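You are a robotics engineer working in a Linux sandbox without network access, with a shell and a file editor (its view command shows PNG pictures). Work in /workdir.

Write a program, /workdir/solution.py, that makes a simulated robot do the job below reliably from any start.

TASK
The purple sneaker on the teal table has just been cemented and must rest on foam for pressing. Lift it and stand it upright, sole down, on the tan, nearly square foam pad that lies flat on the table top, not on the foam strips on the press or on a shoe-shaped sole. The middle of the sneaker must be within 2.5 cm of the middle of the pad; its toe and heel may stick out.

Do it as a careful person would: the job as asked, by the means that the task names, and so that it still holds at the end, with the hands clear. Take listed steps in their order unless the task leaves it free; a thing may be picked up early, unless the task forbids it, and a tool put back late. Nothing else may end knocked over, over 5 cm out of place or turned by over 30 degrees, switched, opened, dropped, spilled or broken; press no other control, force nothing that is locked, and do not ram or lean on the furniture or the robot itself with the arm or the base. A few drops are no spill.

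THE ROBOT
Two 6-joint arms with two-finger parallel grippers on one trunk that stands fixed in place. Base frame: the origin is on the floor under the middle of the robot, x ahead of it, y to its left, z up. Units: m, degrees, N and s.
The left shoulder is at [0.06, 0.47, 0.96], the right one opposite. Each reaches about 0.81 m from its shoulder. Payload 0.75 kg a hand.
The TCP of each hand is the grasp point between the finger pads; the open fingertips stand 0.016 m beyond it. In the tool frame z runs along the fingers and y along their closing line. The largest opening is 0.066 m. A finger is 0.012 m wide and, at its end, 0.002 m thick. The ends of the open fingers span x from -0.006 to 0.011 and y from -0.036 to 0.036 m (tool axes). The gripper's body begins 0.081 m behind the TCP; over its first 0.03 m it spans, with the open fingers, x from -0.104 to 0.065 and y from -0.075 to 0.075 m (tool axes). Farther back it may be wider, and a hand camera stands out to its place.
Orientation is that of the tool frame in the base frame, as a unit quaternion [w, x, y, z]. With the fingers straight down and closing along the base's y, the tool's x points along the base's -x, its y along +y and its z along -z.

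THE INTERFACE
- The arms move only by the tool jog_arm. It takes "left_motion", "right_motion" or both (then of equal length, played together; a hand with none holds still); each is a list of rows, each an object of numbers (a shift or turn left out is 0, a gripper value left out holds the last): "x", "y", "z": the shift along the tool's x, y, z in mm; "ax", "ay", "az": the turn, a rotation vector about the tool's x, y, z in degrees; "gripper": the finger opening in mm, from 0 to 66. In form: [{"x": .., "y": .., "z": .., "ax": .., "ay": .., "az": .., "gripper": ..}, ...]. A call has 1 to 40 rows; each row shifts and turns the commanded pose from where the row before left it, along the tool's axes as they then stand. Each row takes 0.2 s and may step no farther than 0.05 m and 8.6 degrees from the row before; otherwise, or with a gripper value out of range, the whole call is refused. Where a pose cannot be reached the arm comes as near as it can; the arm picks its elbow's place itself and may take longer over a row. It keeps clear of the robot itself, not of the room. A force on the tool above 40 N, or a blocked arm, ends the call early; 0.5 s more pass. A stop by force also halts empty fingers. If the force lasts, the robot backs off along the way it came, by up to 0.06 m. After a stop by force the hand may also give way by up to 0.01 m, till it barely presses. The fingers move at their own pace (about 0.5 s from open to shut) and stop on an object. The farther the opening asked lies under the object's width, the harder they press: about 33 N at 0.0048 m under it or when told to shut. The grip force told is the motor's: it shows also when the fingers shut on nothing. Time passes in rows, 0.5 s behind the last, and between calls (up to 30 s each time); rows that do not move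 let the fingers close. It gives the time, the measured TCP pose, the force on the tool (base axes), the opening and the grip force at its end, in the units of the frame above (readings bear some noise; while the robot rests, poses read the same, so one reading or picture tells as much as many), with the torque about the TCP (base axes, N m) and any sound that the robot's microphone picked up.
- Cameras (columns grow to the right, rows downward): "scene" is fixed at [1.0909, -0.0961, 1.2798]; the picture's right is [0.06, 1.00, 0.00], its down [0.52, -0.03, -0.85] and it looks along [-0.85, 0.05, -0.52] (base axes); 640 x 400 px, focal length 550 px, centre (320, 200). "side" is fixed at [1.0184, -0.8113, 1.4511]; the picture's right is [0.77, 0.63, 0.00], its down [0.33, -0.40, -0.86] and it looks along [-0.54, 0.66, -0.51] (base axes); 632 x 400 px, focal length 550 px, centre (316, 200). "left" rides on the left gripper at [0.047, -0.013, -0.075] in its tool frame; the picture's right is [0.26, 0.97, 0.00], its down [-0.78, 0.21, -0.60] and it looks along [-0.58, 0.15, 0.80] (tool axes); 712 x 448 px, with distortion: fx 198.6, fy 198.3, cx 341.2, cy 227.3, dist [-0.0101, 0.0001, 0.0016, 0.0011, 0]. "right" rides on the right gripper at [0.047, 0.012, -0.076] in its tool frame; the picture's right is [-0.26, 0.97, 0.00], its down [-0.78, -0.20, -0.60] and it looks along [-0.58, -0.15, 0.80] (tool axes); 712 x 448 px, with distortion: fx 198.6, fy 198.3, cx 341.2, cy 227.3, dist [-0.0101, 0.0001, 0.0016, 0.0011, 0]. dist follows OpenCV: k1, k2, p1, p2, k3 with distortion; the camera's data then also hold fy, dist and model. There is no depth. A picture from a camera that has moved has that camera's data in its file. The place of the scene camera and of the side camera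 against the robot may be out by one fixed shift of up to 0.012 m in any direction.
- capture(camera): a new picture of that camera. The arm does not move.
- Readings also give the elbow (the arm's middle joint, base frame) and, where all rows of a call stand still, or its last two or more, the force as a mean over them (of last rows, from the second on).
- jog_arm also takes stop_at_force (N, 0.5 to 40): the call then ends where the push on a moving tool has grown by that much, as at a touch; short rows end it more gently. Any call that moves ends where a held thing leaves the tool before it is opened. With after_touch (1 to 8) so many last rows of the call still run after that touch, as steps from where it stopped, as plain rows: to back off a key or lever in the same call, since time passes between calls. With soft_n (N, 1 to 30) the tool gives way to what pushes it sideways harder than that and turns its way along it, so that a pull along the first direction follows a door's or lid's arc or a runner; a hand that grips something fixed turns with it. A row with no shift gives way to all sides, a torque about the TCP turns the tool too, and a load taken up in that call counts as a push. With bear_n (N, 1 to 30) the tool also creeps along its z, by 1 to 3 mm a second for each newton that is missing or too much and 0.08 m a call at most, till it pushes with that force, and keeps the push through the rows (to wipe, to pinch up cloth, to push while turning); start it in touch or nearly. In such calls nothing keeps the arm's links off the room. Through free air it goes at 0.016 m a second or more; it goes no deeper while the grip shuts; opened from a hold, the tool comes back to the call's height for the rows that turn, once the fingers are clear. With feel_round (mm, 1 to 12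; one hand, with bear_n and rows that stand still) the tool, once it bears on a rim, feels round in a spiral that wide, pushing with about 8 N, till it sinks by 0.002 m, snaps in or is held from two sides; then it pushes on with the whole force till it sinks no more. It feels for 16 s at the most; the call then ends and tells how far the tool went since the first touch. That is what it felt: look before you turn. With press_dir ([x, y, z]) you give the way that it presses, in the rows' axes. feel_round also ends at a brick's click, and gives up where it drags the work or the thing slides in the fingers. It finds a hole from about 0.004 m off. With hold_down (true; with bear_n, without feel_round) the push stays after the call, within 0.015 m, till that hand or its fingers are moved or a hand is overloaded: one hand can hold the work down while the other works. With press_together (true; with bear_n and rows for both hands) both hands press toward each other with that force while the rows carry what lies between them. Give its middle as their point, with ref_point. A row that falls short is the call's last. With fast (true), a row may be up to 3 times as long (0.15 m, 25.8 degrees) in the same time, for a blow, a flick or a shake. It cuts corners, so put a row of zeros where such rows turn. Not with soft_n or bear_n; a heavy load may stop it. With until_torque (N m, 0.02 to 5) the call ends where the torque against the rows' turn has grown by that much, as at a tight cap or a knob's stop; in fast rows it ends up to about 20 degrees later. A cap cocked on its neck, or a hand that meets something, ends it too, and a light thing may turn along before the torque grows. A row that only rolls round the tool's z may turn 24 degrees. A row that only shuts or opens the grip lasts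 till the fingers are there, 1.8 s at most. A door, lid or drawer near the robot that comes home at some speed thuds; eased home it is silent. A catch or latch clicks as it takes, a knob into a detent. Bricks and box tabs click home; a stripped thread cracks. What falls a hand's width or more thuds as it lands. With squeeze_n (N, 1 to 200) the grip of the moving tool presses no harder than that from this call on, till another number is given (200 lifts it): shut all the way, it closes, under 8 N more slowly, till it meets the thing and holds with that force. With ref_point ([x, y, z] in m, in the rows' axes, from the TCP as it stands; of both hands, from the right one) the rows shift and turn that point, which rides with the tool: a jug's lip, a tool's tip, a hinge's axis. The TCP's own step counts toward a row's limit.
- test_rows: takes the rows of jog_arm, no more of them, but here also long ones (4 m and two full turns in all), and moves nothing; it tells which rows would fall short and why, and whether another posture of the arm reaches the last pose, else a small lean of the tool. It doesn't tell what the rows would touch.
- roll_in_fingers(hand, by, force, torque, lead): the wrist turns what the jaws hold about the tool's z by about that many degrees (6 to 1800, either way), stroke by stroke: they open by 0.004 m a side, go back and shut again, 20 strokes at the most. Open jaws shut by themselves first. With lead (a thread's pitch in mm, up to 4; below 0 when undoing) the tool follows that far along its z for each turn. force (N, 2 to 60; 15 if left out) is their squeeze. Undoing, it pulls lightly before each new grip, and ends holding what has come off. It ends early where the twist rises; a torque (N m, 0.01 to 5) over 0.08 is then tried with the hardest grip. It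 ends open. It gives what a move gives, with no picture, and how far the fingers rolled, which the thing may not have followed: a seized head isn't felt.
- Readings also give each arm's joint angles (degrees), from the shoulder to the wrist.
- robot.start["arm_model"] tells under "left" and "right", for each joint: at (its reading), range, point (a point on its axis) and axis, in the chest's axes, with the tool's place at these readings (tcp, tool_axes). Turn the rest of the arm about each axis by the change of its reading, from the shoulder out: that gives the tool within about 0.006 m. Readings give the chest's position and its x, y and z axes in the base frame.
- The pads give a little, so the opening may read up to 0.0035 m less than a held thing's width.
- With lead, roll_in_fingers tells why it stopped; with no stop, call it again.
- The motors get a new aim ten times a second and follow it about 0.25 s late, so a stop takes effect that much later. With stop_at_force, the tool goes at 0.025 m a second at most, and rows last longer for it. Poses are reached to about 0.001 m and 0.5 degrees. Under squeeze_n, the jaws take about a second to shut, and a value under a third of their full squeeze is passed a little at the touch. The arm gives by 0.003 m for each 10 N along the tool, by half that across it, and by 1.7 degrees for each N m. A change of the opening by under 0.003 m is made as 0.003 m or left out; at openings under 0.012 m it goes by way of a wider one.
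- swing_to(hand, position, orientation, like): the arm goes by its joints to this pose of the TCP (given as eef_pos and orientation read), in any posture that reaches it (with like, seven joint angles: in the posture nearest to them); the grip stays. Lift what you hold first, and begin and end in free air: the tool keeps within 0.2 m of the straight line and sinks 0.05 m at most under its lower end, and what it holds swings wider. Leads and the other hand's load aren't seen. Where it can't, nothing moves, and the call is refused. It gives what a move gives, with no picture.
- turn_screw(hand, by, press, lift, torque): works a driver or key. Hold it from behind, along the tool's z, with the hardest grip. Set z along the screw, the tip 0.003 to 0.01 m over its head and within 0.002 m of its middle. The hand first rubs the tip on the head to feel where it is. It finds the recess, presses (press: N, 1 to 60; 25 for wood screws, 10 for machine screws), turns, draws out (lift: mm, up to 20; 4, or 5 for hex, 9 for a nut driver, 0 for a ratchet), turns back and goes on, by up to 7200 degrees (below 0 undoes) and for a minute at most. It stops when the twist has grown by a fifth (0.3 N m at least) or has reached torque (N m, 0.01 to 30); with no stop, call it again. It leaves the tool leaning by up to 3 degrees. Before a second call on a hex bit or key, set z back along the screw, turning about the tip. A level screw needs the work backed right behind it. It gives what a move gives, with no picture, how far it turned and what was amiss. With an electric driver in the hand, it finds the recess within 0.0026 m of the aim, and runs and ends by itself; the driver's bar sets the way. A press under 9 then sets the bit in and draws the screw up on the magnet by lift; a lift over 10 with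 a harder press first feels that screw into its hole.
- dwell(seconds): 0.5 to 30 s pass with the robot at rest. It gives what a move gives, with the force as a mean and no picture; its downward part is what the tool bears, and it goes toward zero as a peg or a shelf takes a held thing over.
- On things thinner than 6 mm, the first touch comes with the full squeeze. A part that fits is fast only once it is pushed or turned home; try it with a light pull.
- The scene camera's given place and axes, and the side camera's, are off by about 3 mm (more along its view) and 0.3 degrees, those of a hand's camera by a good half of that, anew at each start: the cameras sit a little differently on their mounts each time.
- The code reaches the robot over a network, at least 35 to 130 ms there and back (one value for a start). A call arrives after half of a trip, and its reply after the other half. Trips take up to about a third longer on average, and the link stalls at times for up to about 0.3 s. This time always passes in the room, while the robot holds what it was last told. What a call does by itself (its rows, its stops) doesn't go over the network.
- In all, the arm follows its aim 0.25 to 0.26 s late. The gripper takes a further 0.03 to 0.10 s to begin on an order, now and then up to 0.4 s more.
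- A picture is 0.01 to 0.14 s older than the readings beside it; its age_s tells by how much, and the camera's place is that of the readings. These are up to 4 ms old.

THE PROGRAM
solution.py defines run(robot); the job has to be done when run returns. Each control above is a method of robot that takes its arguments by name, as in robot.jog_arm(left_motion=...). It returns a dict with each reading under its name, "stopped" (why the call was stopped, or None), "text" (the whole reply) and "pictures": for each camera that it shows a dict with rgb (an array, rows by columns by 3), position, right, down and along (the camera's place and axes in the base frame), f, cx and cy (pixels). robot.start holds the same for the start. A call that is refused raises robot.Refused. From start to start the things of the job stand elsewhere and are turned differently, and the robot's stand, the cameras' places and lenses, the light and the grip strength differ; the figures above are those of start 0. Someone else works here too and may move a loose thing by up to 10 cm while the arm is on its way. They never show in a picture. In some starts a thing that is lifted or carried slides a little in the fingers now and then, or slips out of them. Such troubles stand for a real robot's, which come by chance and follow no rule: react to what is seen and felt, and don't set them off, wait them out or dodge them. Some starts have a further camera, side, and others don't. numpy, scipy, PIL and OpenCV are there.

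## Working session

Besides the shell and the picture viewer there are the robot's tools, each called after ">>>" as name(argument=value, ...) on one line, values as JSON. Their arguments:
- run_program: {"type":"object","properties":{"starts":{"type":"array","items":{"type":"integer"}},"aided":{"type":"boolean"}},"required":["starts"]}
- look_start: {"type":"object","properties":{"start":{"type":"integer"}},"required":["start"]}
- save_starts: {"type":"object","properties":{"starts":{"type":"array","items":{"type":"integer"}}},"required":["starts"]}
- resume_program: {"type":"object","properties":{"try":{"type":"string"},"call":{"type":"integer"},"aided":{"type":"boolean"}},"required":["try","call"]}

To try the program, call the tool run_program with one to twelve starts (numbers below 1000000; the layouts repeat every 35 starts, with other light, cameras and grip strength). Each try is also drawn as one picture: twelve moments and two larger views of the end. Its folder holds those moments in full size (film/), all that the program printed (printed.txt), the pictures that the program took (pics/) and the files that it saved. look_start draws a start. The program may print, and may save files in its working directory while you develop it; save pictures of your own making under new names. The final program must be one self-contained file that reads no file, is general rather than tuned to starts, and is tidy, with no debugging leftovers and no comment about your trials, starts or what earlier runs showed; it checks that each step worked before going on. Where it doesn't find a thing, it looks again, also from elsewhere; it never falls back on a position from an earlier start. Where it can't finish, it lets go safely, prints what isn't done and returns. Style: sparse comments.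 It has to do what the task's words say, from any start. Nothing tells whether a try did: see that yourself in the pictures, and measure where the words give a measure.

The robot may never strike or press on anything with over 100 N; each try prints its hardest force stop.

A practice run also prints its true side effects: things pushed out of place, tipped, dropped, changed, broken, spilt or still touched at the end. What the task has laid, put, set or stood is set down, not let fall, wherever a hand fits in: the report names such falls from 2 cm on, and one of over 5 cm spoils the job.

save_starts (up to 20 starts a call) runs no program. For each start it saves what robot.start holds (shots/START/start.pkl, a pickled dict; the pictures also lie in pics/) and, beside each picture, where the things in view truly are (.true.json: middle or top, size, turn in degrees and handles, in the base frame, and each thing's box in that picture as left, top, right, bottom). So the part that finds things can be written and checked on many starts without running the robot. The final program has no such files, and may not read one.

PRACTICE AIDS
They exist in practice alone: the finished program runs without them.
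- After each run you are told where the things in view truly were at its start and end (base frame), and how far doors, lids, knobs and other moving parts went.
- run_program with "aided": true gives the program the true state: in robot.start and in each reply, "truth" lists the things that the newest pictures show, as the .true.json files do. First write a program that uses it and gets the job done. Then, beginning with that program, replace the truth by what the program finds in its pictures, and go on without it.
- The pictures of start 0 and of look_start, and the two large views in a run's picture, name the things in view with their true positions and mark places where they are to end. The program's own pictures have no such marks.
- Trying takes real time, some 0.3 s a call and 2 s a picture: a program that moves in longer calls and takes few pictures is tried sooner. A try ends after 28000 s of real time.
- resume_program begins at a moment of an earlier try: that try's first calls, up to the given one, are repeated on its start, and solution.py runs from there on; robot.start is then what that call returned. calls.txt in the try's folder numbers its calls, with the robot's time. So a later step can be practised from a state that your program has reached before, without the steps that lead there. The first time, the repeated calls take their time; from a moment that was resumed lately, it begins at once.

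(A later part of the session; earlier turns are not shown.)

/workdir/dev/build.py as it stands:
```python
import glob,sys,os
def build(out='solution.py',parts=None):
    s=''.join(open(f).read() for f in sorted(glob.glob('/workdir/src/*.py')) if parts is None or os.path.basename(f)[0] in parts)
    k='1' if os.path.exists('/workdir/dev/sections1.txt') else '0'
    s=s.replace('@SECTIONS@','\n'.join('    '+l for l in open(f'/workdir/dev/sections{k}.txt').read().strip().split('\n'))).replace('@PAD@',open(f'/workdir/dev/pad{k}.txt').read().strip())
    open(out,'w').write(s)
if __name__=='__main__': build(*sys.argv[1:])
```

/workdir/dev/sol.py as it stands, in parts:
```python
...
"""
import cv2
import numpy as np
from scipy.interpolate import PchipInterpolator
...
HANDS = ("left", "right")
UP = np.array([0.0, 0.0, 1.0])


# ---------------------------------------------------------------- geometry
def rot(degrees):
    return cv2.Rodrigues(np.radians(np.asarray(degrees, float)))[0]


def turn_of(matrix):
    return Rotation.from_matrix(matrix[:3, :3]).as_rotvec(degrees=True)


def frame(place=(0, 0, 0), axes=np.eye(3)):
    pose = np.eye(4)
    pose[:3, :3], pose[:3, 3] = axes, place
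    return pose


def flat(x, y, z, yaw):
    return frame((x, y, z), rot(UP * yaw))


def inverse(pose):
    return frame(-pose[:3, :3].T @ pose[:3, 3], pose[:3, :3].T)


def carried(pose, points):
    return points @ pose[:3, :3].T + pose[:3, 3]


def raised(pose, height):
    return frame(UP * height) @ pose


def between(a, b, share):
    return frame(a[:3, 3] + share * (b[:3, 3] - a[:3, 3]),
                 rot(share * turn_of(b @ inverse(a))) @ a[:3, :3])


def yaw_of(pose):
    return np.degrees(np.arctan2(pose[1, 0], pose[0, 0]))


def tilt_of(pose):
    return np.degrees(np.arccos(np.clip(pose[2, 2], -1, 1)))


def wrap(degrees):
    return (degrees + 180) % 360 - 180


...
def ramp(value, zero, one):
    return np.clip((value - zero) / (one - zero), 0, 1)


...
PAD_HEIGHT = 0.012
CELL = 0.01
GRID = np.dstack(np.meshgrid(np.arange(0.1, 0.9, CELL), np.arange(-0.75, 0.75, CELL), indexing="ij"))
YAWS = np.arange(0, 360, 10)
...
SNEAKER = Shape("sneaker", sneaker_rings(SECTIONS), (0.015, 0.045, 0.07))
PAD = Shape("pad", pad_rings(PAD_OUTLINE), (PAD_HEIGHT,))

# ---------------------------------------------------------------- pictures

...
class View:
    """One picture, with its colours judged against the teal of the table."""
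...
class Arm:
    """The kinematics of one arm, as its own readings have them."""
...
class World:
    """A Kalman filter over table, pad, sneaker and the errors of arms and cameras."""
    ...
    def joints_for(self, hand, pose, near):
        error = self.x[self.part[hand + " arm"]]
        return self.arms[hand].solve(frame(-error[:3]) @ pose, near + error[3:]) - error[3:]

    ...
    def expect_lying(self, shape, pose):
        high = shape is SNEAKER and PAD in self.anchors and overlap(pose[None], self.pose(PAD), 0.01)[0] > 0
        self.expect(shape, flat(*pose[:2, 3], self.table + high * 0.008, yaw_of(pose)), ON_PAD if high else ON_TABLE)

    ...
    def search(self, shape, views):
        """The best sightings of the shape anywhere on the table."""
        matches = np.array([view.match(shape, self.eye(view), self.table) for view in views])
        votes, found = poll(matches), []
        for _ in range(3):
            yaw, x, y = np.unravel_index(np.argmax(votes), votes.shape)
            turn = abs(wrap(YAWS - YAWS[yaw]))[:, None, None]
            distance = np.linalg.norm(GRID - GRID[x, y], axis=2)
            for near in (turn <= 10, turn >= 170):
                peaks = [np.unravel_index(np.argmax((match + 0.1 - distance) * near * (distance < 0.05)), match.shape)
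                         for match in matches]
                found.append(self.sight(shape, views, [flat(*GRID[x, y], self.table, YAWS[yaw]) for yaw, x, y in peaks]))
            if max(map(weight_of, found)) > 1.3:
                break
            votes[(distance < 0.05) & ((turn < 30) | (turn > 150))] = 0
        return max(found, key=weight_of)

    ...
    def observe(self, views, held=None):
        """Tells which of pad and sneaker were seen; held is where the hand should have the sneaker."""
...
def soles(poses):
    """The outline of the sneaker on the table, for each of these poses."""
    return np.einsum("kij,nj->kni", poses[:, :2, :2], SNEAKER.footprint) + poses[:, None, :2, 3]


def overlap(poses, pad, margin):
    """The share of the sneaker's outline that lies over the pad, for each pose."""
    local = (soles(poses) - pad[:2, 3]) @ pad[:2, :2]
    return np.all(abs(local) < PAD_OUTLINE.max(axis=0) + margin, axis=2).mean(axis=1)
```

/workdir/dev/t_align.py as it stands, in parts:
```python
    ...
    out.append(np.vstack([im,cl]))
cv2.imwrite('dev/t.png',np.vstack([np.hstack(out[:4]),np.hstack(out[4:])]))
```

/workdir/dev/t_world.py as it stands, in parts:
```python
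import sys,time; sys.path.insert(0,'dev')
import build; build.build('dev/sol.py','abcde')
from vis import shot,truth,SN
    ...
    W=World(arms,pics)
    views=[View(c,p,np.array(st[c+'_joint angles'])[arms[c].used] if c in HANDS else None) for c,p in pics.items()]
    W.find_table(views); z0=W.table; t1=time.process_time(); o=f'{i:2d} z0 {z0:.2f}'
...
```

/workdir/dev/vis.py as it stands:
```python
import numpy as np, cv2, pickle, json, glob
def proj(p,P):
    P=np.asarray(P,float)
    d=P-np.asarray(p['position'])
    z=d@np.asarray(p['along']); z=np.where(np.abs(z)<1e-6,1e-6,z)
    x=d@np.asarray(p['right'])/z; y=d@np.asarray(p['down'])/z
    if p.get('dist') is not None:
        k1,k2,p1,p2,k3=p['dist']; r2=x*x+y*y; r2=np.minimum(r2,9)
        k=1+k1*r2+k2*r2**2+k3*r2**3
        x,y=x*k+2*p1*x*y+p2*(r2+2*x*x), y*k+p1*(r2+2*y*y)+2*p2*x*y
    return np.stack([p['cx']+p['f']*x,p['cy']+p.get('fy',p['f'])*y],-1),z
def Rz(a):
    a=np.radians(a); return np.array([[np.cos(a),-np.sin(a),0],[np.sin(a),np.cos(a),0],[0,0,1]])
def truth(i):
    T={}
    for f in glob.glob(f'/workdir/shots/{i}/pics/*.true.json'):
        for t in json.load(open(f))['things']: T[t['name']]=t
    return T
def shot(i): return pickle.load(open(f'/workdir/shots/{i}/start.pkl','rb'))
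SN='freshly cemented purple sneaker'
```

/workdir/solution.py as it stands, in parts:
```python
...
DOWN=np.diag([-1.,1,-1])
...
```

```bash
cd /workdir; python3 - <<'EOF'
import sys; sys.path.insert(0,'dev')
from vis import *
import collections
D=collections.defaultdict(list)
for i in range(35):
    for n,t in truth(i).items():
        if 'centre' in t and 'size' in t:
            c=np.array(t['centre']); s=np.array(t['size']); 
            P=np.array([[a,b,0] for a in(-.5,.5) for b in (-.5,.5)])*s@Rz(t.get('yaw',0)).T+c
            D[n].append((c[2]+s[2]/2,P[:,0].min(),c[1],i))
for n,v in D.items():
    v=np.array(v); k=v[:,1].argmin()
    print(f'{n[:45]:45s} n={len(v):2d} top {v[:,0].max():.2f} min x {v[k,1]:.2f} (y {v[k,2]:.2f}, start {v[k,3]:.0f}) y range {v[:,2].min():.2f} {v[:,2].max():.2f}')
EOF
cat runs/006_start12/printed.txt | cut -c1-260 | head -60
```

```text
freshly cemented purple sneaker               n=35 top 0.81 min x 0.18 (y -0.28, start 5) y range -0.34 -0.02
foam pad                                      n=35 top 0.72 min x 0.13 (y 0.20, start 18) y range 0.09 0.30
black rubber sole                             n=33 top 0.72 min x 0.35 (y 0.43, start 0) y range 0.11 0.43
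index card                                    n=34 top 0.71 min x 0.52 (y -0.15, start 4) y range -0.20 0.15
hammer                                        n=35 top 0.74 min x 0.41 (y -0.19, start 4) y range -0.29 0.05
tin lid                                       n=25 top 0.77 min x 0.48 (y 0.45, start 11) y range 0.35 0.50
cement tin                                    n=20 top 0.76 min x 0.48 (y 0.45, start 11) y range 0.35 0.50
nail brush                                    n=12 top 0.74 min x 0.42 (y 0.56, start 19) y range 0.46 0.60
sanding block                                 n= 9 top 0.74 min x 0.55 (y 0.56, start 19) y range 0.56 0.60
brown soleless shoe                           n=21 top 0.79 min x 0.65 (y 0.22, start 9) y range 0.17 0.27
rubber stamp                                  n=32 top 0.79 min x 0.52 (y -0.28, start 4) y range -0.34 -0.23
glue brush                                    n= 5 top 0.90 min x 0.48 (y 0.68, start 19) y range 0.68 0.73
brush pot                                     n= 7 top 0.80 min x 0.45 (y 0.65, start 19) y range 0.65 0.70
ink pad                                       n=28 top 0.73 min x 0.42 (y -0.41, start 4) y range -0.46 -0.35
brown rubber sole                             n= 8 top 0.72 min x 0.63 (y 0.52, start 19) y range 0.52 0.57
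plastic cup                                   n=16 top 0.83 min x 0.59 (y -0.48, start 5) y range -0.48 -0.39
small spray bottle                            n=14 top 0.93 min x 0.44 (y -0.55, start 4) y range -0.60 -0.50
lid                                           n= 9 top 0.91 min x 0.47 (y -0.72, start 4) y range -0.72 -0.58
tub                                           n= 5 top 0.78 min x 0.56 (y -0.58, start 4) y range -0.63 -0.58
green sneaker                                 n= 1 top 0.80 min x 0.77 (y 0.21, start 28) y range 0.21 0.21
 left 2.7 [([1.6, -0.5, -2.6], 0.6)] F [12.5, -3.8, 4.5] T [0.03, -0.34, 0.07] w 0.0659 0.1
{'left': {'at': [43.41, 19.21, 0.0, 80.78, 0.02, 80.76, 43.38], 'range': [[-175.0, 175.0], [-104.0, 70.0], [0.0, 0.0], [2.0, 178.0], [-175.0, 175.0], [-105.0, 126.0], [-175.0, 175.0]], 'point': [[0.06, 0.47, -0.048], [0.06, 0.47, 0.0], [0.06, 0.47, 0.0], [0.17
 right 6.8 [([-0.1, -0.4, -4.6], 0.9), ([0.4, 0.1, -0.8], 0.3)] F [11.3, 9.0, -1.7] T [-0.16, 0.25, 0.03] w 0.0358 0.1
[ 0.26  -0.25   0.765] every row is in reach
[ 0.25  -0.25   0.765] every row is in reach
[ 0.24  -0.25   0.765] every row is in reach
[ 0.23  -0.25   0.765] every row is in reach
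[ 0.22  -0.25   0.765] every row is in reach
[ 0.21  -0.25   0.765] right hand would fall short: row 1 (row 1: the arm would meet the robot's body; short by 0.019 m and 0.0 degrees; no clear posture reaches the last pose from here; it does with the tool turned by [0.0, 15.0, 0.0] degrees about the base a
[ 0.2   -0.25   0.765] right hand would fall short: row 1 (row 1: the arm would meet the robot's body; short by 0.033 m and 0.0 degrees; no clear posture reaches the last pose from here; it does with the tool turned by [0.0, 30.0, 0.0] degrees about the base a
[ 0.19  -0.25   0.765] right hand would fall short: row 1 (row 1: the arm would meet the robot's body; short by 0.044 m and 0.0 degrees; no clear posture reaches the last pose from here)
[ 0.26  -0.25   0.765] every row is in reach
[ 0.24  -0.25   0.765] right hand would fall short: row 1 (row 1: the arm would meet the robot's body; short by 0.006 m and 1.0 degrees; no clear posture reaches the last pose from here; it does with the tool turned by [-15.0, 0.0, 0.0] degrees about the base 
[ 0.22  -0.25   0.765] right hand would fall short: row 1 (row 1: the arm would meet the robot's body; short by 0.006 m and 1.0 degrees; no clear posture reaches the last pose from here; it does with the tool turned by [-11.0, 10.0, 4.0] degrees about the base
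[ 0.2   -0.25   0.765] right hand would fall short: row 1 (row 1: the arm would meet the robot's body; short by 0.034 m and 4.0 degrees; no clear posture reaches the last pose from here; it does with the tool turned by [0.0, 28.0, 11.0] degrees about the base 
[ 0.3   -0.25   0.765] every row is in reach
[ 0.28  -0.25   0.765] every row is in reach
[ 0.26  -0.25   0.765] every row is in reach
[ 0.24  -0.25   0.765] every row is in reach
[ 0.22  -0.25   0.765] every row is in reach
[ 0.3   -0.25   0.765] every row is in reach
[ 0.28  -0.25   0.765] every row is in reach
[ 0.26  -0.25   0.765] every row is in reach
[ 0.24  -0.25   0.765] every row is in reach
[ 0.22  -0.25   0.765] every row is in reach
[0.316 0.039 0.78 ] every row is in reach
[0.321 0.048 0.78 ] every row is in reach
[0.326 0.057 0.78 ] every row is in reach
[0.33  0.066 0.78 ] every row is in reach
[0.334 0.075 0.78 ] right hand would fall short: row 1 (row 1: joint 2 at its end (1 is at the shoulder); short by 0.009 m and 0.0 degrees; no clear posture reaches the last pose from here; it does with the tool turned by [14.0, -5.0, 0.0] degrees about the ba
[0.348 0.102 0.78 ] every row is in reach
[0.353 0.11  0.78 ] every row is in reach
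[0.357 0.119 0.78 ] every row is in reach
[0.362 0.128 0.78 ] every row is in reach
[0.366 0.137 0.78 ] right hand would fall short: row 1 (row 1: joint 2 at its end (1 is at the shoulder); short by 0.016 m and 1.0 degrees; no clear posture reaches the last pose from here; it does with the tool turned by [28.0, 8.0, 8.0] degrees about the bas
```

```bash
cd /workdir; python3 - <<'EOF'
s=open('src/a_geometry.py').read()
s=s.replace('''    return frame((x, y, z), rot(UP * yaw))
''','''    """Level poses; the arguments may be arrays."""
    x, y, z, angle = np.broadcast_arrays(x, y, z, np.radians(yaw))
    cos, sin, zero = np.cos(angle), np.sin(angle), np.zeros(x.shape)
    entries = [cos, -sin, zero, x, sin, cos, zero, y, zero, zero, zero + 1, z, zero, zero, zero, zero + 1]
    return np.stack(entries, axis=-1).reshape(x.shape + (4, 4))
''')
s=s.replace('''def between(a, b, share):''','''def backed(tool, distance):
    return tool @ frame(-UP * distance)


def apart(a, b):
    """Distance and angle between two poses."""
    step = inverse(a) @ b
    return np.array([np.linalg.norm(step[:3, 3]), np.linalg.norm(turn_of(step))])


def eased(steps):
    count = max(1, int(np.ceil(np.pi / 2 * steps)))
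    return (1 - np.cos(np.linspace(0, np.pi, count + 1)[1:])) / 2


def between(a, b, share):''')
s=s.replace('''UP = np.array([0.0, 0.0, 1.0])
''','''UP = np.array([0.0, 0.0, 1.0])
FINGERS_DOWN = np.diag([-1.0, 1.0, -1.0])
''')
s=s.replace("import cv2\n","from itertools import product\n\nimport cv2\n")
open('src/a_geometry.py','w').write(s)
s=open('src/e_world.py').read()
s=s.replace("for near in (turn <= 10, turn >= 170):","for near in (abs(wrap(turn - quarter)) <= 10 for quarter in (0, 90, 180, 270)):")
s=s.replace("turn = abs(wrap(YAWS - YAWS[yaw]))[:, None, None]","turn = (YAWS - YAWS[yaw])[:, None, None]")
s=s.replace("votes[(distance < 0.05) & ((turn < 30) | (turn > 150))] = 0","votes[(distance < 0.05) & (abs(wrap(4 * turn)) < 100)] = 0")
open('src/e_world.py','w').write(s)
EOF
cat > src/f_plan.py <<'EOF'


# ---------------------------------------------------------------- planning

PLATFORM_EDGE = 0.17
HOVER = 0.15


def pinches():
    """Ways to pinch a side wall of the collar: the hand, its pose on the sneaker, and a cost."""
    for hand, wall, turned, lean in product(HANDS, (0.03, -0.035), (0, 180), (0, 10, 20)):
        along = -0.045 - 0.0005 * lean * (turned > 0)
        axes = rot(UP * turned) @ rot((0, -lean, 0)) @ FINGERS_DOWN
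        yield hand, frame((along, wall, 0.055), axes), 0.4 * (wall < 0) + 0.2 * (turned > 0) + (lean / 20) ** 2 / 2


def strain(arm, tools):
    """The cost of reaching each of these tool poses; infinite where the arm can't."""
    wrist = tools[:, :3, :3] @ arm.wrist + tools[:, :3, 3] - arm.shoulder
    stretch = np.linalg.norm([wrist, wrist - HOVER * tools[:, :3, 2]], axis=2).max(axis=0) / arm.span
    facing = -np.sum(tools[:, :2, 0] * wrist[:, :2], axis=1) / np.linalg.norm(wrist[:, :2], axis=1)
    room = tools[:, 0, 3] - 0.11 * np.maximum(tools[:, 0, 2], 0) - PLATFORM_EDGE
    cost = 2 * ramp(stretch, 0.92, 0.975) ** 2 + ramp(facing, 0.4, -0.4) + 2 * ramp(room, 0.085, 0.05)
    return np.where((stretch < 0.975) & (facing > -0.4) & (room > 0.05), cost, np.inf)


def crowding(world):
    """A function that gives the cost of having the sneaker at each of some poses."""
    free = world.free.copy()
    for shape in (PAD, SNEAKER):
        pose = world.pose(shape)
        outline = shape.footprint @ pose[:2, :2].T + pose[:2, 3]
        cells = np.round((outline - GRID[0, 0])[:, ::-1] / CELL).astype(np.int32)
        cv2.polylines(cv2.fillPoly(free, [cells], 1), [cells], True, 1, 3)
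    taken = 1 - cv2.GaussianBlur(cv2.erode(free, None), (0, 0), 0.8)

    def cost(poses):
        points = soles(poses)
        share = map_coordinates(taken, ((points - GRID[0, 0]) / CELL).T, order=1, mode="nearest").mean(axis=0)
        return 8 * share + 6 * ramp(points[..., 0].min(axis=1) - PLATFORM_EDGE, 0.025, -0.01)

    return cost


def plan(world, first_pinches):
    """The next carry: its pinch, where it ends, and whether that is on the pad. None if there is no way."""
    start, pad = world.pose(SNEAKER), world.pose(PAD)
    (x, y), yaw = start[:2, 3], yaw_of(start)
    goals = np.array([(*pad[:2, 3], turn) for turn in range(-90, 91, 10)])
    stops = np.array(list(product(np.arange(0.24, 0.53, 0.02), np.arange(-0.24, 0.25, 0.02), range(-45, 46, 15))))
    ends, count = np.vstack([goals, stops]), len(goals)
    crowd = crowding(world)

    def along(share):
        place = (1 - share) * np.array([x, y, 0]) + share * ends
        return flat(place[:, 0], place[:, 1], world.table, yaw + place[:, 2])

    poses = along(1)
    poses[:count, 2, 3] += PAD_HEIGHT
    rest = 2 * crowd(poses)
    way = np.max([crowd(along(share)) for share in (0.2, 0.4, 0.6, 0.8)], axis=0) + abs(ends[:, 2]) / 60

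    # A stop on the way costs a second pinch and the carry from there to the pad.
    strains = np.array([cost / 2 + strain(world.arms[hand], poses @ grip) for hand, grip, cost in pinches()])
    onward = strains[:, count:, None] + (strains + rest)[:, None, :count] + abs(stops[:, 2:] - goals[:, 2]) / 60
    rest[count:] += 2.5 + 3 * np.sqrt(overlap(poses[count:], pad, 0.01)) + onward.min(axis=(0, 2))

    costs = np.array([cost + strain(world.arms[hand], start[None] @ grip) + strain(world.arms[hand], poses @ grip)
                      for hand, grip, cost in first_pinches]) + way + rest
    choice, end = np.unravel_index(np.argmin(costs), costs.shape)
    if np.isfinite(costs[choice, end]):
        return choice, poses[end], end < count
    return None
EOF
cat > dev/t_plan.py <<'EOF'
import sys,time; sys.path.insert(0,'dev')
import build; build.build('dev/sol.py','abcdef')
from vis import shot,truth,SN
from sol import *
np.set_printoptions(precision=3,suppress=True,linewidth=200)
ims=[]
for i in range(35):
    st=shot(i); T=truth(i); t0=time.process_time()
    arms={h:Arm(st,h) for h in HANDS}; pics=st['pictures']
    W=World(arms,pics)
    views=[View(c,p,np.array(st[c+'_joint angles'])[arms[c].used] if c in HANDS else None) for c,p in pics.items()]
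    W.observe(views); P=list(pinches()); o=f'{i:2d} {W.pose(SNEAKER)[:2,3]} -> {W.pose(PAD)[:2,3]}'
    im=cv2.cvtColor(cv2.resize((W.free*160).astype(np.uint8),None,fx=2,fy=2),cv2.COLOR_GRAY2BGR)
    def draw(sh,p,c): cv2.polylines(im,[np.round(((sh.footprint@p[:2,:2].T+p[:2,3]-GRID[0,0])/CELL*2+.5)[:,::-1]).astype(np.int32)],True,c,1)
    draw(PAD,W.pose(PAD),(0,200,255)); draw(SNEAKER,W.pose(SNEAKER),(255,0,255))
    for leg in range(3):
        t0=time.process_time(); r=plan(W,P); dt=time.process_time()-t0
        if r is None: o+=' NONE'; break
        h,g,c=P[r[0]]; o+=f' | {h} wall {g[1,3]} turned {g[1,1]<0} lean {180-tilt_of(g):.0f} -> {r[1][:2,3]} yaw {yaw_of(r[1]):.0f}'
        draw(SNEAKER,r[1],(0,255,0) if r[2] else (255,255,0))
        if r[2]: break
        W.expect_lying(SNEAKER,r[1])
    print(o,round(dt,2)); cv2.putText(im,str(i),(2,14),0,.5,(255,255,255)); ims.append(im)
cv2.imwrite('dev/t.png',np.vstack([np.hstack(ims[k:k+5]) for k in range(0,35,5)]))
EOF
export OMP_NUM_THREADS=1 OPENBLAS_NUM_THREADS=1; python3 dev/t_plan.py
```

```text
 0 [ 0.518 -0.165] -> [0.304 0.115] | right wall 0.03 turned False lean 10 -> [0.304 0.115] yaw 125 0.17
 1 [ 0.279 -0.031] -> [0.449 0.265] | left wall 0.03 turned True lean 10 -> [0.449 0.265] yaw 89 0.18
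 2 [ 0.4   -0.018] -> [0.346 0.284] | left wall 0.03 turned True lean 20 -> [0.346 0.284] yaw 90 0.19
 3 [ 0.278 -0.232] -> [0.321 0.298] | right wall 0.03 turned False lean 0 -> [ 0.36 -0.  ] yaw 90 | left wall 0.03 turned True lean 10 -> [0.321 0.298] yaw 90 0.18
 4 [ 0.269 -0.276] -> [0.289 0.15 ] | right wall -0.035 turned False lean 20 -> [0.289 0.15 ] yaw 80 0.18
 5 [ 0.237 -0.28 ] -> [0.302 0.115] | right wall -0.035 turned False lean 10 -> [0.302 0.115] yaw 80 0.18
 6 [ 0.386 -0.207] -> [0.427 0.221] | right wall 0.03 turned False lean 0 -> [ 0.32 -0.02] yaw 90 | left wall 0.03 turned True lean 10 -> [0.427 0.221] yaw 90 0.18
 7 [ 0.262 -0.241] -> [0.366 0.137] | right wall -0.035 turned False lean 20 -> [0.366 0.137] yaw 59 0.18
 8 [ 0.385 -0.15 ] -> [0.349 0.231] | right wall 0.03 turned False lean 0 -> [ 0.3  -0.04] yaw 90 | left wall 0.03 turned True lean 10 -> [0.349 0.231] yaw 90 0.17
 9 [ 0.324 -0.248] -> [0.259 0.083] | right wall -0.035 turned False lean 10 -> [0.259 0.083] yaw 90 0.17
10 [ 0.281 -0.261] -> [0.355 0.102] | right wall 0.03 turned False lean 10 -> [0.355 0.102] yaw 90 0.17
11 [ 0.307 -0.147] -> [0.287 0.186] | right wall 0.03 turned False lean 20 -> [0.287 0.186] yaw 90 0.17
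12 [ 0.335 -0.138] -> [0.327 0.115] | right wall 0.03 turned False lean 10 -> [0.327 0.115] yaw 90 0.17
13 [ 0.321 -0.291] -> [0.324 0.085] | right wall 0.03 turned False lean 10 -> [0.324 0.085] yaw 90 0.16
14 [ 0.302 -0.194] -> [0.332 0.151] | right wall 0.03 turned False lean 20 -> [0.332 0.151] yaw 90 0.18
15 [ 0.346 -0.226] -> [0.373 0.096] | right wall 0.03 turned False lean 10 -> [0.373 0.096] yaw 90 0.17
16 [ 0.276 -0.156] -> [0.341 0.135] | right wall 0.03 turned False lean 20 -> [0.341 0.135] yaw 90 0.17
17 [ 0.368 -0.249] -> [0.372 0.09 ] | right wall 0.03 turned False lean 10 -> [0.372 0.09 ] yaw 90 0.17
18 [ 0.345 -0.235] -> [0.262 0.206] | right wall 0.03 turned False lean 20 -> [0.262 0.206] yaw 90 0.17
19 [ 0.278 -0.111] -> [0.328 0.303] | right wall 0.03 turned False lean 0 -> [0.32 0.04] yaw 90 | left wall 0.03 turned True lean 0 -> [0.328 0.303] yaw 90 0.16
20 [ 0.276 -0.076] -> [0.377 0.223] | left wall 0.03 turned True lean 20 -> [0.377 0.223] yaw 90 0.16
21 [ 0.306 -0.272] -> [0.368 0.197] | right wall 0.03 turned False lean 0 -> [ 0.34 -0.04] yaw 91 | left wall 0.03 turned True lean 20 -> [0.368 0.197] yaw 91 0.16
22 [ 0.3   -0.085] -> [0.288 0.245] | left wall 0.03 turned True lean 20 -> [0.288 0.245] yaw 90 0.16
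23 [ 0.344 -0.34 ] -> [0.298 0.257] | right wall 0.03 turned False lean 0 -> [ 0.32 -0.  ] yaw 90 | left wall 0.03 turned True lean 10 -> [0.298 0.257] yaw 90 0.16
24 [ 0.371 -0.304] -> [0.455 0.246] | right wall 0.03 turned False lean 0 -> [0.32 0.04] yaw 90 | left wall 0.03 turned True lean 0 -> [0.455 0.246] yaw 90 0.17
25 [ 0.331 -0.196] -> [0.368 0.199] | right wall 0.03 turned False lean 0 -> [ 0.3  -0.02] yaw 90 | left wall 0.03 turned True lean 10 -> [0.368 0.199] yaw 90 0.15
26 [ 0.254 -0.09 ] -> [0.286 0.296] | right wall -0.035 turned False lean 0 -> [ 0.36 -0.  ] yaw 90 | left wall 0.03 turned True lean 10 -> [0.286 0.296] yaw 90 0.19
27 [ 0.255 -0.125] -> [0.317 0.219] | right wall -0.035 turned False lean 0 -> [ 0.38 -0.  ] yaw 75 | left wall 0.03 turned True lean 10 -> [0.317 0.219] yaw 95 0.18
28 [ 0.284 -0.142] -> [0.293 0.169] | right wall 0.03 turned False lean 20 -> [0.293 0.169] yaw 90 0.18
29 [ 0.297 -0.246] -> [0.267 0.17 ] | right wall 0.03 turned False lean 20 -> [0.267 0.17 ] yaw 100 0.18
30 [ 0.282 -0.148] -> [0.372 0.243] | right wall 0.03 turned False lean 0 -> [ 0.32 -0.  ] yaw 91 | left wall 0.03 turned True lean 10 -> [0.372 0.243] yaw 91 0.18
31 [ 0.397 -0.221] -> [0.328 0.307] | right wall 0.03 turned False lean 0 -> [0.32 0.04] yaw 90 | left wall 0.03 turned True lean 0 -> [0.328 0.307] yaw 90 0.18
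32 [ 0.297 -0.202] -> [0.3   0.209] | right wall 0.03 turned False lean 0 -> [ 0.38 -0.  ] yaw 75 | left wall 0.03 turned True lean 10 -> [0.3   0.209] yaw 85 0.17
33 [ 0.378 -0.227] -> [0.416 0.175] | right wall 0.03 turned False lean 0 -> [ 0.32 -0.06] yaw 90 | left wall 0.03 turned True lean 20 -> [0.416 0.175] yaw 90 0.19
34 [ 0.331 -0.231] -> [0.329 0.098] | right wall 0.03 turned False lean 10 -> [0.329 0.098] yaw 90 0.18
```

View /workdir/dev/t.png

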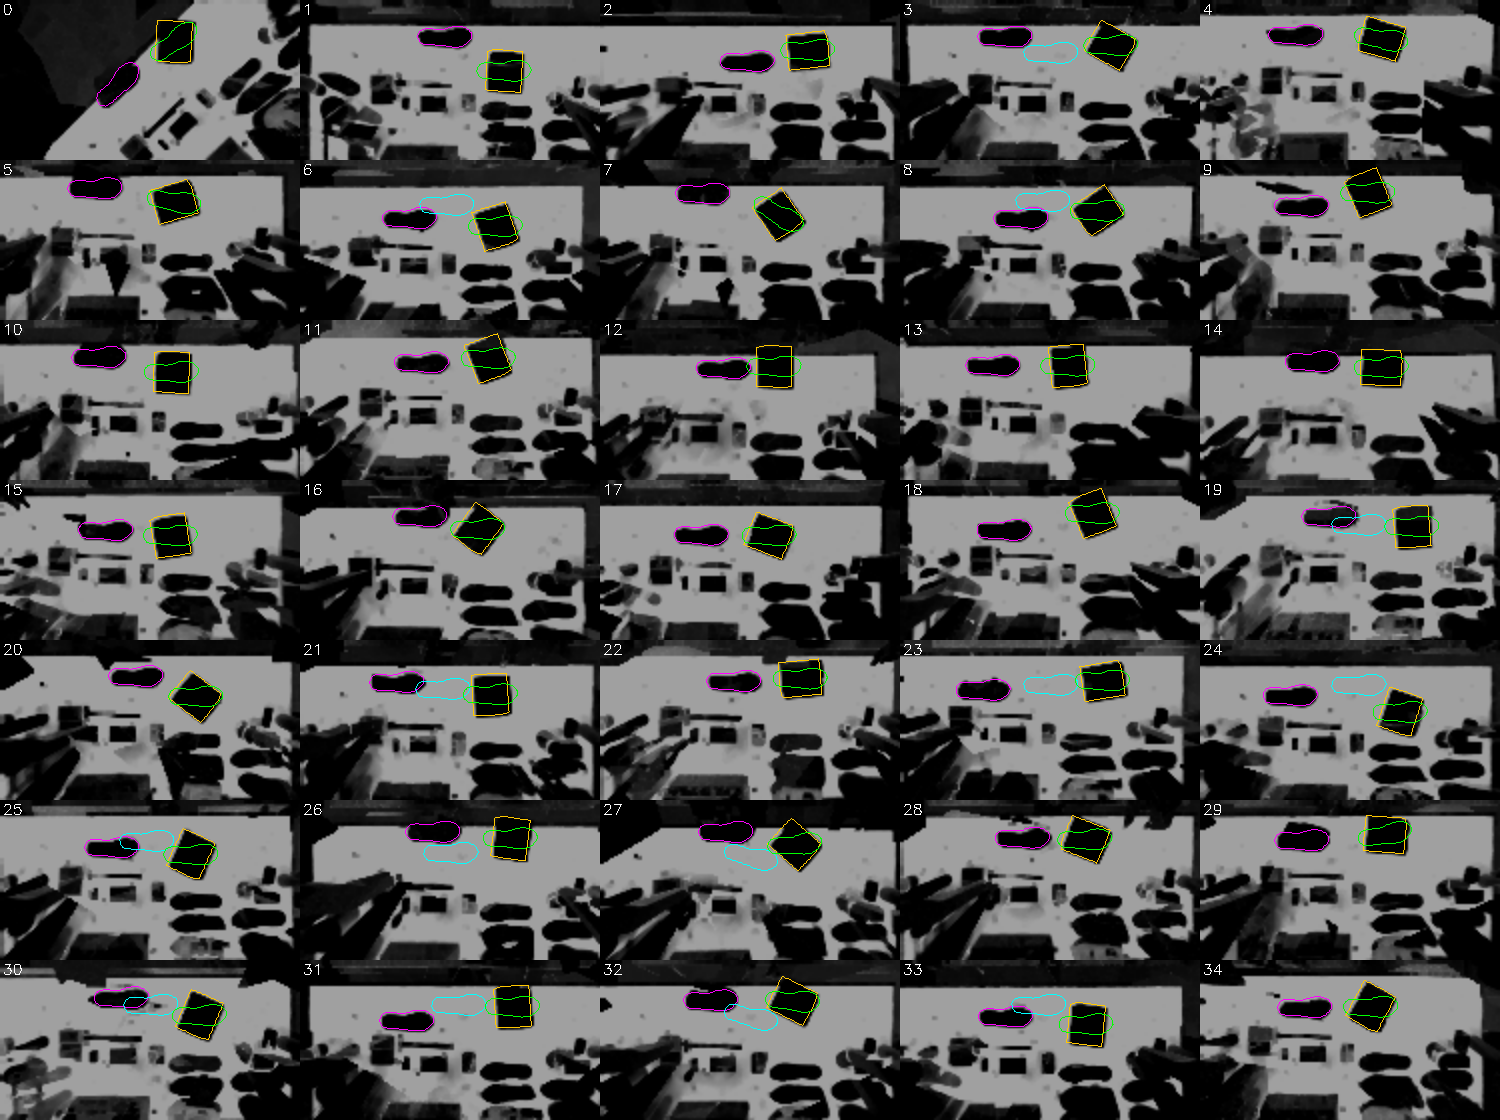

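```bash
cd /workdir; cat > src/g_job.py <<'EOF'


# ---------------------------------------------------------------- the job

# Degrees by which friction keeps each joint behind its aim, moving down and up in angle.
FRICTION = np.array([[-0.2, -1.3, -0.75, -0.25, -0.4, -0.2], [0.15, 0.75, 0.5, 0.25, 0.4, 0.2]])
LOOKOUTS = ((0.33, 0.27, 1.04), (0.42, 0.18, 1.08), (0.3, 0.45, 1.04), (0.48, 0.32, 1.08))
OPENING, WIDE = 40, 66
CLEARANCE = 0.035


class Setback(Exception):
    """A step didn't work; the job goes on from a fresh look."""


class Hand:
    def __init__(self, job, name):
        self.job, self.name, self.arm = job, name, job.arms[name]
        self.side = 1 if name == "left" else -1
        self.lag = np.zeros(len(self.arm.used))

    @property
    def joints(self):
        return np.array(self.job.readings[self.name + "_joint angles"])[self.arm.used]

    @property
    def pose(self):
        return self.job.world.tool(self.name, self.joints)

    @property
    def holding(self):
        return 0.002 < self.job.readings[self.name + "_gripper_width"] < 0.025

    def jog(self, rows, **options):
        """Tells whether all rows ran."""
        for first in range(0, len(rows), 40):
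            reply = self.job.robot.jog_arm(**{self.name + "_motion": rows[first:first + 40]}, **options)
            self.job.readings.update(reply)
            if reply["stopped"]:
                self.lag[:] = 0
                return False
        return True

    def grip(self, opening):
        self.jog([{"gripper": opening}])

    def follow(self, path, **options):
        """Runs through these joint angles, aiming ahead by what friction will take."""
        last, rows = self.joints, []
        aim = self.arm.place(last + self.lag)
        for joints in path:
            self.lag, last = np.clip(self.lag + 4 * (joints - last), *FRICTION), joints
            goal = self.arm.place(joints + self.lag)
            for count in range(int(max(apart(aim, goal) / [0.045, 8])) + 1, 0, -1):
                step = inverse(aim) @ between(aim, goal, 1 / count)
                values = np.r_[1000 * step[:3, 3], turn_of(step)].tolist()
                rows.append(dict(zip(("x", "y", "z", "ax", "ay", "az"), values)))
                aim = aim @ step
        return self.jog(rows, **options)

    def swing(self, goal):
        """Through free air, joint by joint."""
        start = self.joints
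        change = self.job.world.joints_for(self.name, goal, np.r_[self.arm.home[:-1], 0]) - start
        self.follow([start + share * change for share in eased(max(abs(change) / [4, 4, 5, 6, 6, 7]))])

    def slide(self, goal, **options):
        """Along a straight line."""
        start, path = self.pose, [self.joints]
        for share in eased(max(apart(start, goal) / [0.022, 4])):
            path.append(self.job.world.joints_for(self.name, between(start, goal, share), path[-1]))
        return self.follow(path[1:], **options)

    def settle(self, goal, within=0.003):
        for _ in range(3):
            if all(apart(self.pose, goal) < [within, 2]) or not self.slide(goal):
                break
        if any(apart(self.pose, goal) > [within + 0.006, 4]):
            raise Setback(f"the {self.name} hand didn't get to its place")

    def feel(self, goal, force):
        """Goes to the goal till something resists. The first bit takes up the joints' friction."""
        start = self.pose
        self.slide(between(start, goal, min(0.4, 0.008 / max(apart(start, goal)[0], 1e-3))))
        return self.slide(goal, stop_at_force=force)

    def look_from(self, x, y, z):
        goal = frame((x, y, z), rot((-20 * self.side, 0, 0)) @ FINGERS_DOWN)
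        if any(apart(self.pose, goal) > [0.05, 10]):
            self.swing(goal)

    def watch(self, *poses):
        """Looks on at the first of these poses from beside them all."""
        y = max([0.05] + [self.side * pose[1, 3] + 0.3 for pose in poses])
        self.look_from(np.clip(poses[0][0, 3], 0.3, 0.42), self.side * y, self.job.world.table + 0.31)

    def let_go(self):
        """Opens and draws the fingers out of the collar."""
        if self.holding:
            self.grip(OPENING)
        depth = self.job.world.table + 0.2 - self.pose[2, 3]
        if depth > 0.02:
            self.slide(backed(self.pose, min(depth, HOVER)))
        self.grip(WIDE)


class Job:
    def __init__(self, robot):
        self.robot, self.readings = robot, dict(robot.start)
        self.cameras = list(robot.start["pictures"])
        self.arms = {name: Arm(robot.start, name) for name in HANDS}
        self.hands = {name: Hand(self, name) for name in HANDS}
        self.world = World(self.arms, self.cameras)
        self.pinches, self.grip = list(pinches()), None

    def other(self, hand):
        return next(other for other in self.hands.values() if other is not hand)

    def look(self, holder=None):
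        """Takes all pictures, but for that of the hand that holds the sneaker."""
        views = []
        for camera in self.cameras:
            hand = self.hands.get(camera)
            if hand is None or hand is not holder:
                picture = self.robot.capture(camera=camera)["pictures"][camera]
                views.append(View(camera, picture, hand and hand.joints))
        if holder is None:
            return self.world.observe(views)
        seen = self.world.observe(views, holder.pose @ inverse(self.grip))
        if seen[SNEAKER]:
            self.grip = inverse(self.world.pose(SNEAKER)) @ holder.pose
        return seen

    def survey(self):
        for x, y, z in LOOKOUTS:
            for hand in sorted(self.hands.values(), key=lambda hand: hand.side * hand.pose[1, 3]):
                hand.look_from(x, hand.side * y, z)
            if all(self.look().values()):
                return
            self.world = World(self.arms, self.cameras)
        raise Setback("sneaker and pad weren't both found")

    def offset(self):
        """How far the sneaker is from the pad's middle; infinite unless it stands flat on the pad."""
        sneaker, pad = self.world.pose(SNEAKER), self.world.pose(PAD)
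        upright = tilt_of(sneaker) < 8 and abs(sneaker[2, 3] - pad[2, 3] - PAD_HEIGHT) < 0.012
        return gap(sneaker, pad) if upright else np.inf

    def approach(self):
        """Brings a hand over the collar, and follows the sneaker if it is moved meanwhile."""
        for _ in range(4):
            way = plan(self.world, self.pinches)
            if way is None:
                raise Setback("no arm can bring the sneaker to the pad")
            name, grip, _ = self.pinches[way[0]]
            hand, planned = self.hands[name], self.world.pose(SNEAKER)
            self.other(hand).watch(planned, way[1], hand.pose)
            hand.swing(backed(planned @ grip, HOVER))
            for height in (HOVER, 0.075):
                hand.settle(backed(self.world.pose(SNEAKER) @ grip, height), 0.008)
                if not self.look()[SNEAKER]:
                    raise Setback("the sneaker wasn't seen under the hand")
                if any(apart(planned, self.world.pose(SNEAKER)) > [0.025, 12]):
                    hand.let_go()
                    break
            else:
                return way[0]
        raise Setback("the sneaker didn't stay in one place")

    def pick(self, choice):
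        name, grip, cost = self.pinches[choice]
        hand, goal = self.hands[name], self.world.pose(SNEAKER) @ grip
        # A pinch that has been tried is less likely to be chosen again.
        self.pinches[choice] = (name, grip, cost + 0.5)
        hand.grip(OPENING)
        hand.settle(backed(goal, 0.07), 0.006)
        hand.feel(goal, 15)
        if apart(hand.pose, goal)[0] > 0.015:
            raise Setback("the fingers met something on their way into the collar")
        hand.settle(goal, 0.005)
        hand.grip(0)
        if not hand.holding:
            hand.grip(OPENING)
            raise Setback("the fingers missed the collar")
        self.grip = inverse(self.world.pose(SNEAKER)) @ hand.pose
        return hand, grip

    def tool_for(self, place, pinch):
        """The tool's pose that has the sneaker stand at the place, wherever the fingers now hold it."""
        twist = np.degrees(np.arctan2(*(self.grip[:2, :2] @ pinch[:2, 1:2] * 0 + self.grip[:2, 1:2])[::-1, 0])
                           - np.arctan2(pinch[1, 1], pinch[0, 1]))
        return place @ frame(self.grip[:3, 3], rot(UP * twist) @ pinch[:3, :3])

    def over(self, place, pinch):
        """The same, raised till the lowest point of the sneaker is clear of table and pad."""
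        tool = self.tool_for(place, pinch)
        lowest = carried(tool @ inverse(self.grip), SNEAKER.points)[:, 2].min()
        return raised(tool, self.world.table + CLEARANCE - lowest)

    def bring(self, hand, goal, within):
        hand.slide(goal)
        if hand.holding:
            hand.settle(goal, within)
        if not hand.holding:
            raise Setback("the sneaker slipped out of the fingers")

    def carry(self, hand, pinch):
        sneaker = self.world.pose(SNEAKER)
        self.bring(hand, self.over(flat(*sneaker[:3, 3], yaw_of(sneaker)), pinch), 0.006)
        self.look(hand)
        for _ in range(4):
            way = plan(self.world, [(hand.name, pinch, 0)])
            if way is None:
                raise Setback("the hand can't carry the sneaker on")
            _, place, on_pad = way
            pad = self.world.pose(PAD)
            self.other(hand).watch(place, hand.pose)
            self.bring(hand, self.over(place, pinch), 0.006)
            self.other(hand).watch(place)
            if not self.look(hand)[PAD]:
                self.other(hand).look_from(*(self.other(hand).pose[:3, 3] + [0.07, 0, 0.07]))
                self.look(hand)
            if gap(pad, self.world.pose(PAD)) < 0.02:
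                break
        if on_pad:
            place = flat(*self.world.pose(PAD)[:2, 3], self.world.table + PAD_HEIGHT, yaw_of(place))
        else:
            place[2, 3] = self.world.table
        self.bring(hand, self.over(place, pinch), 0.003)
        self.set_down(hand, self.tool_for(place, pinch))
        self.world.expect_lying(SNEAKER, place)

    def set_down(self, hand, tool):
        hand.feel(raised(tool, -0.005), 8)
        hand.let_go()

    def recover(self):
        """Puts down what a hand still holds, and lifts both hands clear."""
        for hand in self.hands.values():
            if hand.holding and self.grip is not None:
                lowest = carried(hand.pose @ inverse(self.grip), SNEAKER.points)[:, 2].min()
                self.set_down(hand, raised(hand.pose, self.world.table - lowest))
            else:
                hand.let_go()

    def finish(self):
        """Gives what is left undone, or None."""
        trouble, lost = "the sneaker isn't on the middle of the pad", True
        for attempt in range(12):
            try:
                if lost or not all(self.look().values()) or self.offset() < 0.03:
                    self.survey()
                lost = False
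                if self.offset() < (0.014 if attempt < 5 else 0.02):
                    return None
                self.carry(*self.pick(self.approach()))
            except (Setback, self.robot.Refused) as setback:
                trouble, lost = str(setback), True
                print("Trying again:", trouble)
                self.recover()
        return trouble


def run(robot):
    job = Job(robot)
    trouble = job.finish()
    if trouble:
        print("Not done: the sneaker doesn't stand on the middle of the pad;", trouble)
    else:
        print(f"Done: the sneaker stands on the pad, {job.offset() * 1000:.0f} mm from its middle.")
EOF
python3 - <<'EOF'
s=open('/workdir/src/g_job.py').read()
a=s.index("        twist = np.degrees"); b=s.index("        return place @ frame(self.grip")
s=s[:a]+"        twist = np.degrees(np.arctan2(*self.grip[1::-1, 1]) - np.arctan2(*pinch[1::-1, 1]))\n"+s[b:]
open('/workdir/src/g_job.py','w').write(s)
EOF
cat > dev/debug.py <<'EOF'


# ---- development logging
import pickle as _pk
np.set_printoptions(precision=1, suppress=True, linewidth=220)
_T = {}
def _note(rep):
    t = rep.get('truth')
    if t:
        for e in (t.get('things', t) if isinstance(t, dict) else t):
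            if 'purple' in e['name']: _T[SNEAKER] = e
            if e['name'] == 'foam pad': _T[PAD] = e
class _Spy:
    def __init__(s, r): s.r, s.start, s.Refused = r, r.start, r.Refused
    def capture(s, **k):
        rep = s.r.capture(**k); _note(rep); return rep
    def __getattr__(s, n): return getattr(s.r, n)
_jog = Hand.jog
def jog(self, rows, **o):
    ok = _jog(self, rows, **o); r = self.job.readings; n = self.name
    g = rows[0].get('gripper')
    print(f"  t{r['time']:.1f} {n} rows {len(rows)} {o or ''} {'' if g is None else 'grip %d' % g} F {r[n+'_ft_force']} w {r[n+'_gripper_width']} f {r[n+'_grasp_force']}", r['stopped'] or '', [l[:200] for l in r['text'].split('\n') if 'short' in l or 'sound' in l or 'thud' in l] or '')
    return ok
Hand.jog = jog
def _wrapmove(name):
    f = getattr(Hand, name)
    def g(self, goal, **o):
        ok = f(self, goal, **o)
        print(f"     {name} to {np.round(goal[:3,3]*1000)} err {(self.pose[:3,3]-goal[:3,3])*1000} {apart(self.pose,goal)[1]:.1f}deg")
        return ok
    setattr(Hand, name, g)
_wrapmove('slide'); _wrapmove('swing')
_fuse = World.fuse
def fuse(self, sightings, tolerance=np.inf):
    ok = _fuse(self, sightings, tolerance)
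    if sightings: print('     fuse', sightings[0].shape.name, ok, {s.view.camera: round(float(s.quality), 2) for s in sightings}, 'u %.0f' % self.report[0], np.array(self.report[1]), 'RESET' if tolerance == np.inf else '')
    return ok
World.fuse = fuse
_LOG = []
_obs = World.observe
def observe(self, views, held=None):
    _LOG.append(([(v.camera, v.picture, v.joints) for v in views], held, {k.name: v for k, v in _T.items()}))
    seen = _obs(self, views, held); o = 'LOOK ' + ('held ' if held is not None else '') + str([seen[PAD], seen[SNEAKER]])
    for sh in (PAD, SNEAKER):
        if sh in self.anchors:
            p = self.pose(sh); c = carried(p, np.array([0, 0, 0.049 if sh is SNEAKER else 0.006]))
            o += f' | {sh.name} {p[:3,3]*1000} yaw {yaw_of(p):.1f} tilt {tilt_of(p):.1f}'
            if sh in _T: t = _T[sh]; o += f" ERR {(c-t['centre'])*1000} {wrap(yaw_of(p)-t['yaw']):.1f} truetilt {t.get('tilt')}"
    print(o); return seen
World.observe = observe
_plan = plan
def plan(world, ps):
    r = _plan(world, ps)
    if r: h, g, c = ps[r[0]]; print(f'PLAN {h} wall {g[1,3]} turned {g[1,1]<0} lean {180-tilt_of(g):.0f} -> {r[1][:2,3]*1000} yaw {yaw_of(r[1]):.0f} final {r[2]}')
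    return r
_sd = Job.set_down
def set_down(self, hand, tool):
    print('SET DOWN grip', self.grip[:3, 3] * 1000); return _sd(self, hand, tool)
Job.set_down = set_down
_run = run
def run(robot):
    try: _run(_Spy(robot))
    finally: _pk.dump(({k: v for k, v in robot.start.items() if k != 'truth'}, _LOG), open('log.pkl', 'wb'))
EOF
cat > dev/mk.sh <<'EOF'
cd /workdir; python3 dev/build.py; [ "$1" = clean ] || cat dev/debug.py >> solution.py; python3 -c "import solution"
EOF
bash dev/mk.sh
```

```text
(no output)
```

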